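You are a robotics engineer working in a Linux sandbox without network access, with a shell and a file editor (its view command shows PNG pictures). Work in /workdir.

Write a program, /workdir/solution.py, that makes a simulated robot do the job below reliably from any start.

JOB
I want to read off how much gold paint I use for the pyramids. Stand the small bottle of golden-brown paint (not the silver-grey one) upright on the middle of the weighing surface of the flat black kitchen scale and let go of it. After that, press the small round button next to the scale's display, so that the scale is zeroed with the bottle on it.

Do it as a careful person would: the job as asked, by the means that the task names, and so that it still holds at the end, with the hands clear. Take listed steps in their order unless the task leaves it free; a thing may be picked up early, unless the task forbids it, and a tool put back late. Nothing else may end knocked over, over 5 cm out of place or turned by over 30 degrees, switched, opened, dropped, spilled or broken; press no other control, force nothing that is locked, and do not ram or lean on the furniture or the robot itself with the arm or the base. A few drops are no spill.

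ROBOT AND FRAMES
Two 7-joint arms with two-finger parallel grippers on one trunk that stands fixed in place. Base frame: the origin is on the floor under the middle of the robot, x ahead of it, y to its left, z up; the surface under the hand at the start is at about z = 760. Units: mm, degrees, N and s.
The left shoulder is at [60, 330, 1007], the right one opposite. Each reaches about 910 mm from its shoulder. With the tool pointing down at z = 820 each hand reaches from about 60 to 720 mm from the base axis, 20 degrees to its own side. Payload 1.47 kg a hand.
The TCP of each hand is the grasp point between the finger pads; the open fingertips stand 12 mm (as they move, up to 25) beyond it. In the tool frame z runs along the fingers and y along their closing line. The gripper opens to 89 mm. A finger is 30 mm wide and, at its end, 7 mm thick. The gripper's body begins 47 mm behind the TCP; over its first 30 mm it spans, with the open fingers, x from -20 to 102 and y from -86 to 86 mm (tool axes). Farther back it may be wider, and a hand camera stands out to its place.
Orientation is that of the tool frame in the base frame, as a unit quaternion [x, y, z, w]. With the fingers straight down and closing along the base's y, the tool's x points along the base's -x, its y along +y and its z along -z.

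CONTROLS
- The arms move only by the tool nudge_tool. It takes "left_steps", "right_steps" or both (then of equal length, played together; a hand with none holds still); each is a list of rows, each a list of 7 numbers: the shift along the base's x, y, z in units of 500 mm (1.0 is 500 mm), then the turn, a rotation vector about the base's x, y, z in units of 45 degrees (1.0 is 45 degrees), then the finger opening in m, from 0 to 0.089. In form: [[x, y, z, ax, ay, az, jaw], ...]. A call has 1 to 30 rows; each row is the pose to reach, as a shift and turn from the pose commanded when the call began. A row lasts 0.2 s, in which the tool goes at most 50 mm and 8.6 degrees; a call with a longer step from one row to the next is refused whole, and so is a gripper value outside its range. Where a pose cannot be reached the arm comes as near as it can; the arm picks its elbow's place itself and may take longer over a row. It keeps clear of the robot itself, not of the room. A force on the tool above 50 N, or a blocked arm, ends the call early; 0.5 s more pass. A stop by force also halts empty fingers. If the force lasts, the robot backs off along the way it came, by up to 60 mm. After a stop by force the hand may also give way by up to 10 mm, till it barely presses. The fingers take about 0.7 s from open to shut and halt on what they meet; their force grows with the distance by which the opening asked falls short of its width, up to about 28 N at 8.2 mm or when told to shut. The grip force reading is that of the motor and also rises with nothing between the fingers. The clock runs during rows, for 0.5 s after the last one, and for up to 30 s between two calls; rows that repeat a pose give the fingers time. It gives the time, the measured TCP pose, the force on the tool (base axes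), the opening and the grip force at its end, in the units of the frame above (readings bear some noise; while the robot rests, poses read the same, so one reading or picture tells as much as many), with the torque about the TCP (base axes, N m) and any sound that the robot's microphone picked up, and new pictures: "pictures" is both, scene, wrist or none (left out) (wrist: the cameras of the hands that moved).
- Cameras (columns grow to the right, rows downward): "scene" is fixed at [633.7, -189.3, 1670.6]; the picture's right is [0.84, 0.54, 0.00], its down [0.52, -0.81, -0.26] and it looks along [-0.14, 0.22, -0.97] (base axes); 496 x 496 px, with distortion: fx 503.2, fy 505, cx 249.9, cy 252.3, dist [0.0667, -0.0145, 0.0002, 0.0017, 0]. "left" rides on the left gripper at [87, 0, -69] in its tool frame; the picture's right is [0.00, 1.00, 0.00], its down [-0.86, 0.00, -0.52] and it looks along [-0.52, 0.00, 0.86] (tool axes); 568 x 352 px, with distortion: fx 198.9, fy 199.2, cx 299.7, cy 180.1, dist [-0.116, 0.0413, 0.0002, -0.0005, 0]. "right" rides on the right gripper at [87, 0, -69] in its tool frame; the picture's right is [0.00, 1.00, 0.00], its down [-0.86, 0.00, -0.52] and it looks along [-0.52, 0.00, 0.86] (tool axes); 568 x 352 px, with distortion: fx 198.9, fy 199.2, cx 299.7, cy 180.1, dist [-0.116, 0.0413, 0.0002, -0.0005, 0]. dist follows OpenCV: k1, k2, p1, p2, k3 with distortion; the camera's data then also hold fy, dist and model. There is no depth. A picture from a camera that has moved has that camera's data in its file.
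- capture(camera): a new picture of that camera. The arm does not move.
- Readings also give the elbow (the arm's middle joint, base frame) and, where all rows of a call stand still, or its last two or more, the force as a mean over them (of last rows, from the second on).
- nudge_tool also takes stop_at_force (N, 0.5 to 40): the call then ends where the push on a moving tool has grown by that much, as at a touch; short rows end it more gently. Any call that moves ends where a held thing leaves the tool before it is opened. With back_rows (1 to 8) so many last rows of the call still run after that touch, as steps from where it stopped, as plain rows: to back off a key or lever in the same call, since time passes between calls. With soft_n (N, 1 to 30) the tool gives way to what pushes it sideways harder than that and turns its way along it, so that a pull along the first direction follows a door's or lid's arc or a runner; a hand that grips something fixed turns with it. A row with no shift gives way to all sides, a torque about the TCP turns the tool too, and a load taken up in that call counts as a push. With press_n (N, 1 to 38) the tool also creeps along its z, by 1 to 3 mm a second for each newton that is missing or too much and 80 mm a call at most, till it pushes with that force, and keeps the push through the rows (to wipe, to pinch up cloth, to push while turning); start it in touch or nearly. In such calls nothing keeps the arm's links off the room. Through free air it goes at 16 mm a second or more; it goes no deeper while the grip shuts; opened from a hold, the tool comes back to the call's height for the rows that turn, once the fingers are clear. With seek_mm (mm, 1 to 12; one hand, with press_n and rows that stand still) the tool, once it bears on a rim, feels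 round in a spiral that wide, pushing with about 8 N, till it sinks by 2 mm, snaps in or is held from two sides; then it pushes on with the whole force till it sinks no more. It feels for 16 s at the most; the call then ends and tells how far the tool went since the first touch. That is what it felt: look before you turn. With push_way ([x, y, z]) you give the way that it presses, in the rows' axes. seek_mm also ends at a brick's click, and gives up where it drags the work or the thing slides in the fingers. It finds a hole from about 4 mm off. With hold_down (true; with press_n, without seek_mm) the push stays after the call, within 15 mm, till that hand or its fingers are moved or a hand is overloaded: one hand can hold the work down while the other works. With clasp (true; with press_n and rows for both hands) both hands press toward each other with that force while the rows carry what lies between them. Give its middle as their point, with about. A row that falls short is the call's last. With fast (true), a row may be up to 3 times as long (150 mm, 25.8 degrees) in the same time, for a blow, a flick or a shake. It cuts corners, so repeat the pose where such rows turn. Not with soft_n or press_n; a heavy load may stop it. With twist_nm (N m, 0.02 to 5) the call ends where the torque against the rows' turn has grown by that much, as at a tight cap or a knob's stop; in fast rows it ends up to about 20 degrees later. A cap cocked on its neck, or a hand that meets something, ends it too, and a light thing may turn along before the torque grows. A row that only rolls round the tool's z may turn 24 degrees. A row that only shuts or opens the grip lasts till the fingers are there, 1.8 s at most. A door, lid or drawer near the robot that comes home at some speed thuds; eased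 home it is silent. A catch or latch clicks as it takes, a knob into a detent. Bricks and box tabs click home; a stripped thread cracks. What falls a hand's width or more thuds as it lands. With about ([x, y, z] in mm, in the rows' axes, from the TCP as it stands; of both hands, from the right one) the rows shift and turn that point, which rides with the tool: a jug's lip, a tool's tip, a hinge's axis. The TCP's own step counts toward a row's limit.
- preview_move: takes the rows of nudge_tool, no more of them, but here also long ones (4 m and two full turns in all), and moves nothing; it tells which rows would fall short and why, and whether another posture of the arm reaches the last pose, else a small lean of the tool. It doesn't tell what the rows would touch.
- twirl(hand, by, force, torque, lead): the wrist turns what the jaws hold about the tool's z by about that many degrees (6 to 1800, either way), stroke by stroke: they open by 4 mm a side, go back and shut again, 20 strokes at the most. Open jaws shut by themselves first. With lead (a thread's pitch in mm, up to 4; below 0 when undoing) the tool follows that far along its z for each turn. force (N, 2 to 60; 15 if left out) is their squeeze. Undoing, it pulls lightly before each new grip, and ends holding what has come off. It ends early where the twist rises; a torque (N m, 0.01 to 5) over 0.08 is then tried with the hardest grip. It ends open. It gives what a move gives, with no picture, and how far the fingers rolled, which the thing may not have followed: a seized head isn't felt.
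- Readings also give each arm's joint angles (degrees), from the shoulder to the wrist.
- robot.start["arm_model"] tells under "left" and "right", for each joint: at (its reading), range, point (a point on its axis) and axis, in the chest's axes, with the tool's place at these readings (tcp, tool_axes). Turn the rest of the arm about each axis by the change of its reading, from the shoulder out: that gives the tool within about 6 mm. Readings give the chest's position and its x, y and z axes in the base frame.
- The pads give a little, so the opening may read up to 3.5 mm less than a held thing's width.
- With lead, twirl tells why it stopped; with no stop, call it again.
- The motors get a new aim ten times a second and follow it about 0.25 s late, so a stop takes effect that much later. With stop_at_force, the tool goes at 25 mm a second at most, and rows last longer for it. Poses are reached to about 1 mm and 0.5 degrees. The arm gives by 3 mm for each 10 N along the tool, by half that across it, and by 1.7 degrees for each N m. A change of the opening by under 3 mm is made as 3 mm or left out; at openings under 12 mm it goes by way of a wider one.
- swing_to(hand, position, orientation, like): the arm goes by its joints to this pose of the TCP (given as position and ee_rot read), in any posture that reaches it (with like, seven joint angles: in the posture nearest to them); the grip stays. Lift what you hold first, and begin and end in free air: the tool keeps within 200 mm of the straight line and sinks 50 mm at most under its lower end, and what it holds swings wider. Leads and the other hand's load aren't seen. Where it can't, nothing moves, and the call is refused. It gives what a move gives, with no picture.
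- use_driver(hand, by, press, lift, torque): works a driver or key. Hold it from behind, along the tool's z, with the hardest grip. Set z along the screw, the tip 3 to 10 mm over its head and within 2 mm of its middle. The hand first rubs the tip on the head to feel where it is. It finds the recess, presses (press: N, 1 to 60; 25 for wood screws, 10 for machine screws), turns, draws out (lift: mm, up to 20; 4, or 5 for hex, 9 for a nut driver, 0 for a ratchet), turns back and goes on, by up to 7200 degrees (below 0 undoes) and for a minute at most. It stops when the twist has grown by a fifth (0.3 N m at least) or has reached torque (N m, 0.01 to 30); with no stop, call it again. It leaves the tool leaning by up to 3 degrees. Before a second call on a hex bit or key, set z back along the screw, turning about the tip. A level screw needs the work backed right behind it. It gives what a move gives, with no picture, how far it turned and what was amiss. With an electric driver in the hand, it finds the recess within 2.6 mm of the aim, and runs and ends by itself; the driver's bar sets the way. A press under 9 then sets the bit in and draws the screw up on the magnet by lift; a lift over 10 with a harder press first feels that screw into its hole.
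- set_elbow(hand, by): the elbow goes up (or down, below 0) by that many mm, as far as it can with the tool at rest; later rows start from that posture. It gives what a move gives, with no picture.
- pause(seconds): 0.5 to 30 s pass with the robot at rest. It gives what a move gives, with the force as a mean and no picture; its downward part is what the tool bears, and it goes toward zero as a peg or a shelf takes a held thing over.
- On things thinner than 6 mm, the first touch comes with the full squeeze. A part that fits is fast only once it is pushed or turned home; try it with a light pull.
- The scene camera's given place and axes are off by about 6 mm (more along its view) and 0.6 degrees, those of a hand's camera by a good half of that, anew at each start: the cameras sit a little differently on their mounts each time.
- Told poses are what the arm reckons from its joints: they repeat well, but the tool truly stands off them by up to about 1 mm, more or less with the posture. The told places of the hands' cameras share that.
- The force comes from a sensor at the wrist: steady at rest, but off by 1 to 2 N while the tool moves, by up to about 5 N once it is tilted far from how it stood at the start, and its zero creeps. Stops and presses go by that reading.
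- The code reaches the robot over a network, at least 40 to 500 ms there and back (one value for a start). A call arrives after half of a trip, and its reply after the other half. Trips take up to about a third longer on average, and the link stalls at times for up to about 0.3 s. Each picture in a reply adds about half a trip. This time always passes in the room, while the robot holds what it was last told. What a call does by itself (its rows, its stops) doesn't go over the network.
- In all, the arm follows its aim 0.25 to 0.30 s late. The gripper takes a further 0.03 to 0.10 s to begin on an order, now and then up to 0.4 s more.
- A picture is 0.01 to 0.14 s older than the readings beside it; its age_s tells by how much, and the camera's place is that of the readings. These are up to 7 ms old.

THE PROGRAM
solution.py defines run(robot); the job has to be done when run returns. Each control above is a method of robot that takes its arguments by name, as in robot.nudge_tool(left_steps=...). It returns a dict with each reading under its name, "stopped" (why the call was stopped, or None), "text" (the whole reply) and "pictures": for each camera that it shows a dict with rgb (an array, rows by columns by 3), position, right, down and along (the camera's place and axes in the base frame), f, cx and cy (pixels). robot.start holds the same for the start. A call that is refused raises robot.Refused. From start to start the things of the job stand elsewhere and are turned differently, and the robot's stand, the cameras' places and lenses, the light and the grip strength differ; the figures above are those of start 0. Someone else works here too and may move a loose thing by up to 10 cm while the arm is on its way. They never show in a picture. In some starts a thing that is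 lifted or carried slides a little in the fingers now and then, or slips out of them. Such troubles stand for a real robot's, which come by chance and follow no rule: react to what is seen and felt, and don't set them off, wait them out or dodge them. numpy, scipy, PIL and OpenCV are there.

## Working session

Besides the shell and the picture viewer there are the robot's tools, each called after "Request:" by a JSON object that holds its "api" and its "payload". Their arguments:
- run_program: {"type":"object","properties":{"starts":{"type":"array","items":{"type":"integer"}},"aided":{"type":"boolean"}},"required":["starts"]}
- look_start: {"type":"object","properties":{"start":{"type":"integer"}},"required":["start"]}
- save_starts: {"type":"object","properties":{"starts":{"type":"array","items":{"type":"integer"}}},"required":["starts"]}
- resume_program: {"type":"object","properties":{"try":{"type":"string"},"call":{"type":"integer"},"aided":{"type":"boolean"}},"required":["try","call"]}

Start 0 reads:
time: 0.0
left_position: [435.4, 156.5, 1001.4]
left_ee_rot: [0.001, 1.0, 0.0, 0.0]
left_wrist_force: [0.0, 0.0, 0.0]
left_wrist_torque: [0.0, 0.0, 0.0]
left_width: 88.8
left_grip_force: 0.1
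left_joint angles: [39.5, -12.3, -13.5, 123.9, -3.1, 68.1, -152.6]
left_elbow: [57.9, 346.8, 1303.9]
right_position: [405.5, -222.8, 1068.5]
right_ee_rot: [0.0, 1.0, -0.001, 0.0]
right_wrist_force: [0.0, 0.0, 0.0]
right_wrist_torque: [0.0, 0.0, 0.0]
right_width: 88.8
right_grip_force: 0.0
right_joint angles: [77.6, -35.7, -44.3, 121.3, -24.1, 86.3, -139.1]
right_elbow: [66.2, -475.1, 1267.1]
chest position: [0.1, 0.1, 1007.1]
chest axes: [[1.0, -0.0002, 0.0], [0.0002, 1.0, 0.0], [0.0, 0.0, 1.0]]
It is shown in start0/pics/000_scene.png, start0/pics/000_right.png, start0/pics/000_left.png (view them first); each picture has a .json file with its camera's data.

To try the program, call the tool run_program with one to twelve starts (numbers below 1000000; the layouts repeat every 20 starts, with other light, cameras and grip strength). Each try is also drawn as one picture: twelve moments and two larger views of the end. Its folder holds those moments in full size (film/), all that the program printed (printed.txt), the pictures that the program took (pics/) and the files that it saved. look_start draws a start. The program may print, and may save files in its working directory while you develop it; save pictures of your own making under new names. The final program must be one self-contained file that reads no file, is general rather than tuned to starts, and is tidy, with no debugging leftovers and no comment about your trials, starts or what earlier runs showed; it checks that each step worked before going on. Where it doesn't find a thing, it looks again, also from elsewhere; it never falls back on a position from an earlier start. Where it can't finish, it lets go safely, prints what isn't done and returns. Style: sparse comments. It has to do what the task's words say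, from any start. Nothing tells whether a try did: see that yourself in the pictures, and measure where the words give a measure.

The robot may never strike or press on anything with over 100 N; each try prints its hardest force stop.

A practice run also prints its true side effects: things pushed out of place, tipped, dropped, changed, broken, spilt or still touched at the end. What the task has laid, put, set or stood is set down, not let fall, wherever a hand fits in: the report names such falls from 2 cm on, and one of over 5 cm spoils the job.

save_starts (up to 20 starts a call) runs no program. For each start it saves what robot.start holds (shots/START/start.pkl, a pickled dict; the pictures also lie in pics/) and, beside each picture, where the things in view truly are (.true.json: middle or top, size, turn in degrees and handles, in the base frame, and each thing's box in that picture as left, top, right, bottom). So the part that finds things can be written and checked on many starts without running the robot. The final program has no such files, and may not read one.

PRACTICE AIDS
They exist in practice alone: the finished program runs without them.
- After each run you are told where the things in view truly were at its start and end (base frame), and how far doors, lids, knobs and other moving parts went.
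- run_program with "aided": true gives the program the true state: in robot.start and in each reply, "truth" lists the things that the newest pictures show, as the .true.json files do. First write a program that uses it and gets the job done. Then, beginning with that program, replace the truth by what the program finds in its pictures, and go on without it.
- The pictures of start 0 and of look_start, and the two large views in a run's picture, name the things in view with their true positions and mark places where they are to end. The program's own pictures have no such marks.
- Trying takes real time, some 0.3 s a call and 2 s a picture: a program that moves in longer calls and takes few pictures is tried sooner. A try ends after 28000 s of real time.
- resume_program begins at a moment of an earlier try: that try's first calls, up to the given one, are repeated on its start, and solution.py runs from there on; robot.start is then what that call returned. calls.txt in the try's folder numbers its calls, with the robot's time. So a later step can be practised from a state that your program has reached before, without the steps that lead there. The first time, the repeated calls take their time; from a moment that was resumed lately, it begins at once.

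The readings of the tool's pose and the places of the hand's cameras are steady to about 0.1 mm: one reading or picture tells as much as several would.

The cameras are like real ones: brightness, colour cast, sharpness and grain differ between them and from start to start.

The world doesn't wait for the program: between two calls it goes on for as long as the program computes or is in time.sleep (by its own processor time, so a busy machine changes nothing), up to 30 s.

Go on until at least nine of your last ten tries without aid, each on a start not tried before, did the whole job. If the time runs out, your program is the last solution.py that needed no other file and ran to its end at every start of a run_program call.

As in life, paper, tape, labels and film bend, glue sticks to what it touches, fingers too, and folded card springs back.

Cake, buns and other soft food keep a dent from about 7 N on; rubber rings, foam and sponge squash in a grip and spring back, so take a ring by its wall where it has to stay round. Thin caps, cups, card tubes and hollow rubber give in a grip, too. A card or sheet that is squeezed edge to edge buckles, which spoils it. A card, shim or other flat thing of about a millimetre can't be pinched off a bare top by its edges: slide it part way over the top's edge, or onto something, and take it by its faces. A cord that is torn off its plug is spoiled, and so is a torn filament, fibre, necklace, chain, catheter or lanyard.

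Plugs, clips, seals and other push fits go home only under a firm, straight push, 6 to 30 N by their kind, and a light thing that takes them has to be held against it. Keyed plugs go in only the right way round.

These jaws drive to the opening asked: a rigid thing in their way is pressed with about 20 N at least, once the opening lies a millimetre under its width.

```bash
cd /workdir; ls -laR . | head -50; for f in start0/pics/*.json; do echo $f; cat $f; echo; done; nproc; free -g; python3 -c "import cv2, scipy, numpy; print(cv2.__version__, scipy.__version__, numpy.__version__)"; pip list 2>/dev/null
```

```text
.:
total 16
drwxr-xr-x  4 agent agent 4096 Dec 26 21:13 .
drwxr-xr-x 22 root  root  4096 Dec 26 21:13 ..
drwxr-xr-x  2 agent agent 4096 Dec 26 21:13 pics
drwxr-xr-x  3 agent agent 4096 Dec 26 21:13 start0

./pics:
total 8
drwxr-xr-x 2 agent agent 4096 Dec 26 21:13 .
drwxr-xr-x 4 agent agent 4096 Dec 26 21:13 ..

./start0:
total 12
drwxr-xr-x 3 agent agent 4096 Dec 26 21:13 .
drwxr-xr-x 4 agent agent 4096 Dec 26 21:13 ..
drwxr-xr-x 2 agent agent 4096 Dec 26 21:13 pics

./start0/pics:
total 864
drwxr-xr-x 2 agent agent   4096 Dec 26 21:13 .
drwxr-xr-x 3 agent agent   4096 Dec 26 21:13 ..
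-rw-r--r-- 1 agent agent    271 Jan  1  1970 000_left.json
-rw-r--r-- 1 agent agent 292252 Jan  1  1970 000_left.png
-rw-r--r-- 1 agent agent    269 Jan  1  1970 000_right.json
-rw-r--r-- 1 agent agent 234659 Jan  1  1970 000_right.png
-rw-r--r-- 1 agent agent    274 Jan  1  1970 000_scene.json
-rw-r--r-- 1 agent agent 329356 Jan  1  1970 000_scene.png
start0/pics/000_left.json
{"position": [348.1, 157.0, 1070.2], "right": [0.0008, 1.0, 0.0017], "down": [0.8565, -0.0016, 0.5161], "along": [0.5161, 0.0011, -0.8565], "f": 198.9, "cx": 299.7, "cy": 180.1, "fy": 199.2, "dist": [-0.116, 0.0413, 0.0002, -0.0005, 0], "model": "radial", "age_s": 0.033}
start0/pics/000_right.json
{"position": [318.9, -221.9, 1137.0], "right": [-0.001, 1.0, -0.0007], "down": [0.8565, 0.0012, 0.5162], "along": [0.5162, 0.0, -0.8565], "f": 198.9, "cx": 299.7, "cy": 180.1, "fy": 199.2, "dist": [-0.116, 0.0413, 0.0002, -0.0005, 0], "model": "radial", "age_s": 0.036}
start0/pics/000_scene.json
{"position": [633.7, -189.3, 1670.6], "right": [0.8434, 0.5373, 0.0], "down": [0.5191, -0.8148, -0.2581], "along": [-0.1387, 0.2177, -0.9661], "f": 503.2, "cx": 249.9, "cy": 252.3, "fy": 505.0, "dist": [0.0667, -0.0145, 0.0002, 0.0017, 0], "model": "radial", "age_s": 0.094}
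2
               total        used        free      shared  buff/cache   available
Mem:               3           0           3           0           0           3
Swap:              0           0           0
4.12.0 1.16.1 2.3.5
```

View /workdir/start0/pics/000_scene.png

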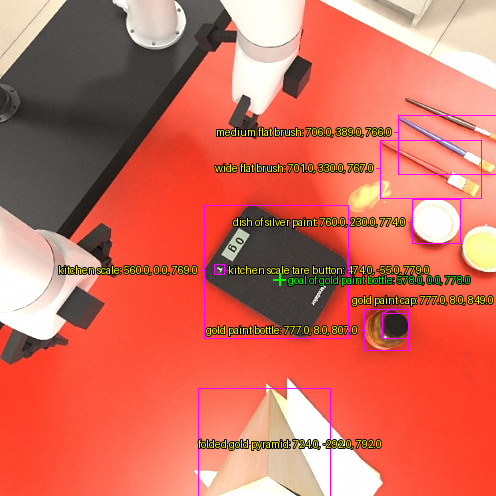

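View /workdir/start0/pics/000_left.png

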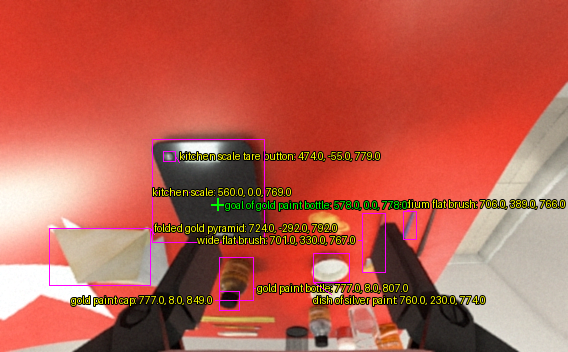

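View /workdir/start0/pics/000_right.png

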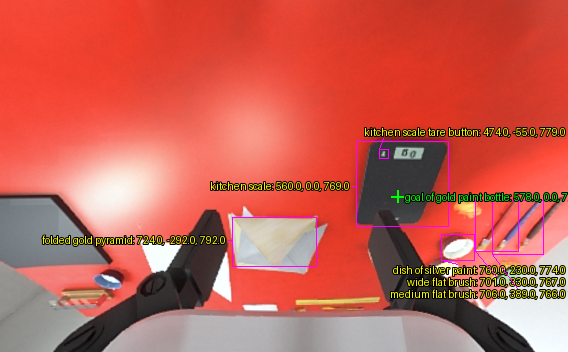

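Request:
{"api": "save_starts", "payload": {"starts": [0,1,2,3,4,5,6,7,8,9,10,11,12,13,14,15,16,17,18,19]}}

```text
shots/0: start.pkl, pics/000_scene.true.json, pics/000_right.true.json, pics/000_left.true.json
shots/1: start.pkl, pics/000_scene.true.json, pics/000_right.true.json, pics/000_left.true.json
shots/2: start.pkl, pics/000_scene.true.json, pics/000_right.true.json, pics/000_left.true.json
shots/3: start.pkl, pics/000_scene.true.json, pics/000_right.true.json, pics/000_left.true.json
shots/4: start.pkl, pics/000_scene.true.json, pics/000_right.true.json, pics/000_left.true.json
shots/5: start.pkl, pics/000_scene.true.json, pics/000_right.true.json, pics/000_left.true.json
shots/6: start.pkl, pics/000_scene.true.json, pics/000_right.true.json, pics/000_left.true.json
shots/7: start.pkl, pics/000_scene.true.json, pics/000_right.true.json, pics/000_left.true.json
shots/8: start.pkl, pics/000_scene.true.json, pics/000_right.true.json, pics/000_left.true.json
shots/9: start.pkl, pics/000_scene.true.json, pics/000_right.true.json, pics/000_left.true.json
shots/10: start.pkl, pics/000_scene.true.json, pics/000_right.true.json, pics/000_left.true.json
shots/11: start.pkl, pics/000_scene.true.json, pics/000_right.true.json, pics/000_left.true.json
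shots/12: start.pkl, pics/000_scene.true.json, pics/000_right.true.json, pics/000_left.true.json
shots/13: start.pkl, pics/000_scene.true.json, pics/000_right.true.json, pics/000_left.true.json
shots/14: start.pkl, pics/000_scene.true.json, pics/000_right.true.json, pics/000_left.true.json
shots/15: start.pkl, pics/000_scene.true.json, pics/000_right.true.json, pics/000_left.true.json
shots/16: start.pkl, pics/000_scene.true.json, pics/000_right.true.json, pics/000_left.true.json
shots/17: start.pkl, pics/000_scene.true.json, pics/000_right.true.json, pics/000_left.true.json
shots/18: start.pkl, pics/000_scene.true.json, pics/000_right.true.json, pics/000_left.true.json
shots/19: start.pkl, pics/000_scene.true.json, pics/000_right.true.json, pics/000_left.true.json
```

```bash
cd /workdir; ls shots/0 shots/0/pics; cat shots/0/pics/000_scene.true.json; echo; python3 -c "
import pickle
d=pickle.load(open('shots/0/start.pkl','rb'))
for k,v in d.items():
    if k=='pictures':
        for c,p in v.items(): print(c,{a:(b if a!='rgb' else b.shape) for a,b in p.items()})
    else: print(k,':',v)
"
```

```text
shots/0:
pics
start.pkl

shots/0/pics:
000_left.json
000_left.png
000_left.true.json
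000_right.json
000_right.png
000_right.true.json
000_scene.json
000_scene.png
000_scene.true.json
{"time_s": 0.0, "things": [{"name": "gold paint bottle", "centre": [777.0, 8.0, 807.0], "size": [64.0, 64.0, 94.0], "yaw": -121.0, "tilt": 0, "foot_top_z": [760.0, 854.0], "box": [364, 309, 408, 350]}, {"name": "kitchen scale pan", "top": [578.0, 0.0, 778.0], "size": [146.0, 140.0], "yaw": -90.0}, {"name": "kitchen scale tare button", "centre": [474.0, -55.0, 779.0], "handles": [[474.0, -55.0, 781.0]], "moves": "slides", "axis": [0.0, 0.0, -1.0], "now": -0.0, "shut_open": [0.0, 2.0], "box": [214, 264, 224, 274]}, {"name": "kitchen scale", "centre": [560.0, 0.0, 769.0], "size": [170.0, 220.0, 18.0], "yaw": -90.0, "tilt": 0, "foot_top_z": [760.0, 778.0], "box": [204, 205, 348, 338]}, {"name": "gold paint cap", "centre": [777.0, 8.0, 849.0], "size": [37.0, 37.0, 19.0], "yaw": -121.0, "tilt": 0, "foot_top_z": [840.0, 859.0], "box": [382, 313, 408, 338]}, {"name": "dish of silver paint", "centre": [760.0, 230.0, 774.0], "size": [84.0, 82.0, 29.0], "yaw": -90.0, "tilt": 0, "foot_top_z": [760.0, 789.0], "box": [412, 199, 460, 243]}, {"name": "wide flat brush", "centre": [701.0, 330.0, 767.0], "size": [202.0, 26.0, 13.0], "yaw": 2.0, "tilt": 2, "foot_top_z": [758.0, 776.0], "box": [380, 140, 481, 198]}, {"name": "folded gold pyramid", "centre": [724.0, -292.0, 792.0], "corners": [[847.0, -291.0, 767.0], [661.0, -182.0, 762.0], [655.0, -398.0, 762.0], [847.0, -300.0, 767.0]], "top_z": 851.0, "own_corners": [[847.0, -300.0, 767.0], [847.0, -291.0, 767.0], [661.0, -182.0, 762.0], [655.0, -398.0, 762.0]], "lies_open": 0.73, "box": [198, 388, 330, 506]}, {"name": "medium flat brush", "centre": [706.0, 389.0, 766.0], "size": [202.0, 16.0, 13.0], "yaw": -2.0, "tilt": 9, "foot_top_z": [756.0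, 777.0], "box": [398, 115, 496, 174]}]}
stopped : None
text : time: 0.0
left_position: [435.4, 156.5, 1001.4]
left_ee_rot: [0.001, 1.0, 0.0, 0.0]
left_wrist_force: [0.0, 0.0, 0.0]
left_wrist_torque: [0.0, 0.0, 0.0]
left_width: 88.8
left_grip_force: 0.1
left_joint angles: [39.5, -12.3, -13.5, 123.9, -3.1, 68.1, -152.6]
left_elbow: [57.9, 346.8, 1303.9]
right_position: [405.5, -222.8, 1068.5]
right_ee_rot: [0.0, 1.0, -0.001, 0.0]
right_wrist_force: [0.0, 0.0, 0.0]
right_wrist_torque: [0.0, 0.0, 0.0]
right_width: 88.8
right_grip_force: 0.0
right_joint angles: [77.6, -35.7, -44.3, 121.3, -24.1, 86.3, -139.1]
right_elbow: [66.2, -475.1, 1267.1]
chest position: [0.1, 0.1, 1007.1]
chest axes: [[1.0, -0.0002, 0.0], [0.0002, 1.0, 0.0], [0.0, 0.0, 1.0]]
time : 0.0
left_position : [435.4, 156.5, 1001.4]
left_ee_rot : [0.001, 1.0, 0.0, 0.0]
left_wrist_force : [0.0, 0.0, 0.0]
left_wrist_torque : [0.0, 0.0, 0.0]
left_width : 88.8
left_grip_force : 0.1
left_joint angles : [39.5, -12.3, -13.5, 123.9, -3.1, 68.1, -152.6]
left_elbow : [57.9, 346.8, 1303.9]
right_position : [405.5, -222.8, 1068.5]
right_ee_rot : [0.0, 1.0, -0.001, 0.0]
right_wrist_force : [0.0, 0.0, 0.0]
right_wrist_torque : [0.0, 0.0, 0.0]
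right_width : 88.8
right_grip_force : 0.0
right_joint angles : [77.6, -35.7, -44.3, 121.3, -24.1, 86.3, -139.1]
right_elbow : [66.2, -475.1, 1267.1]
chest position : [0.1, 0.1, 1007.1]
chest axes : [[1.0, -0.0002, 0.0], [0.0002, 1.0, 0.0], [0.0, 0.0, 1.0]]
scene {'position': array([ 633.7, -189.3, 1670.6]), 'right': array([0.8434, 0.5373, 0.    ]), 'down': array([ 0.5191, -0.8148, -0.2581]), 'along': array([-0.1387,  0.2177, -0.9661]), 'f': 503.2, 'cx': 249.9, 'cy': 252.3, 'fy': 505.0, 'dist': array([ 0.0667, -0.0145,  0.0002,  0.0017,  0.    ]), 'model': 'radial', 'age_s': 0.094, 'rgb': (496, 496, 3)}
right {'position': array([ 318.9, -221.9, 1137. ]), 'right': array([-1.e-03,  1.e+00, -7.e-04]), 'down': array([0.8565, 0.0012, 0.5162]), 'along': array([ 0.5162,  0.    , -0.8565]), 'f': 198.9, 'cx': 299.7, 'cy': 180.1, 'fy': 199.2, 'dist': array([-0.116 ,  0.0413,  0.0002, -0.0005,  0.    ]), 'model': 'radial', 'age_s': 0.036, 'rgb': (352, 568, 3)}
left {'position': array([ 348.1,  157. , 1070.2]), 'right': array([8.0e-04, 1.0e+00, 1.7e-03]), 'down': array([ 0.8565, -0.0016,  0.5161]), 'along': array([ 0.5161,  0.0011, -0.8565]), 'f': 198.9, 'cx': 299.7, 'cy': 180.1, 'fy': 199.2, 'dist': array([-0.116 ,  0.0413,  0.0002, -0.0005,  0.    ]), 'model': 'radial', 'age_s': 0.033, 'rgb': (352, 568, 3)}
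arm_model : {'left': {'at': [39.47, -12.26, -13.5, 123.85, -3.09, 68.14, -152.65], 'range': [[-175.0, 175.0], [-116.0, 118.0], [-175.0, 175.0], [-3.0, 181.0], [-175.0, 175.0], [-95.0, 178.0], [-175.0, 175.0]], 'point': [[60.0, 330.0, 0.0], [60.0, 330.0, 0.0], [12.0, 369.5, 286.3], [58.3, 347.3, 297.2], [367.9, 191.4, 241.2], [367.9, 191.4, 241.2], [435.4, 156.5, 144.2]], 'axis': [[0.0, 0.0, -1.0], [0.6357, 0.772, 0.0], [0.1639, -0.135, -0.9772], [0.442, 0.8957, -0.0496], [-0.8237, 0.4271, 0.3729], [0.4605, 0.8877, 0.0005], [0.0002, -0.0007, 1.0]], 'slides': [False, False, False, False, False, False, False], 'tcp': [435.3, 156.6, -5.6], 'tool_axes': [[-1.0, 0.0011, 0.0002], [0.0011, 1.0, 0.0007], [-0.0002, 0.0007, -1.0]]}, 'right': {'at': [77.64, -35.69, -44.27, 121.28, -24.13, 86.34, -139.12], 'range': [[-175.0, 175.0], [-116.0, 118.0], [-175.0, 175.0], [-3.0, 181.0], [-175.0, 175.0], [-95.0, 178.0], [-175.0, 175.0]], 'point': [[60.0, -330.0, 0.0], [60.0, -330.0, 0.0], [23.4, -497.0, 238.0], [65.7, -475.0, 259.9], [348.1, -272.0, 308.4], [348.1, -272.0, 308.4], [405.6, -222.3, 211.3]], 'axis': [[0.0, 0.0, 1.0], [-0.9768, 0.2141, 0.0], [-0.1249, -0.5699, 0.8122], [-0.5781, 0.7071, 0.4072], [0.754, 0.6537, -0.0646], [-0.6551, 0.7555, -0.0007], [-0.0001, -0.0011, -1.0]], 'slides': [False, False, False, False, False, False, False], 'tcp': [405.5, -222.5, 61.5], 'tool_axes': [[-1.0, -0.0007, 0.0001], [-0.0007, 1.0, -0.0011], [-0.0001, -0.0011, -1.0]]}}
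```

```bash
cd /workdir; mkdir -p dev; cat > dev/mont.py <<'E'
import pickle, numpy as np, cv2
for cam in ['scene','left','right']:
    ims=[]
    for s in range(20):
        d=pickle.load(open(f'shots/{s}/start.pkl','rb'))
        im=d['pictures'][cam]['rgb'].copy()
        cv2.putText(im,str(s),(5,25),0,0.9,(0,255,255),2)
        ims.append(im)
    print([i.shape for i in ims])
    H=max(i.shape[0] for i in ims);W=max(i.shape[1] for i in ims)
    ims=[np.pad(i,((0,H-i.shape[0]),(0,W-i.shape[1]),(0,0))) for i in ims]
    for k in range(2):
        sub=ims[k*10:k*10+10]+[np.zeros_like(ims[0])]*2
        n=4 if cam=='scene' else 3
        m=np.vstack([np.hstack(sub[r*n:r*n+n]) for r in range(12//n)])
        cv2.imwrite(f'dev/m_{cam}{k}.png',m[...,::-1])
E
python3 dev/mont.py
```

```text
[(496, 496, 3), (496, 496, 3), (496, 496, 3), (496, 496, 3), (496, 496, 3), (496, 496, 3), (496, 496, 3), (496, 496, 3), (496, 496, 3), (496, 496, 3), (496, 496, 3), (496, 496, 3), (496, 496, 3), (496, 496, 3), (496, 496, 3), (496, 496, 3), (496, 496, 3), (496, 496, 3), (496, 496, 3), (496, 496, 3)]
[(352, 568, 3), (352, 568, 3), (352, 568, 3), (352, 568, 3), (352, 568, 3), (352, 568, 3), (352, 568, 3), (352, 568, 3), (352, 568, 3), (352, 568, 3), (352, 568, 3), (352, 568, 3), (352, 568, 3), (352, 568, 3), (352, 568, 3), (352, 568, 3), (352, 568, 3), (352, 568, 3), (352, 568, 3), (352, 568, 3)]
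[(352, 568, 3), (352, 568, 3), (352, 568, 3), (352, 568, 3), (352, 568, 3), (352, 568, 3), (352, 568, 3), (352, 568, 3), (352, 568, 3), (352, 568, 3), (352, 568, 3), (352, 568, 3), (352, 568, 3), (352, 568, 3), (352, 568, 3), (352, 568, 3), (352, 568, 3), (352, 568, 3), (352, 568, 3), (352, 568, 3)]
```

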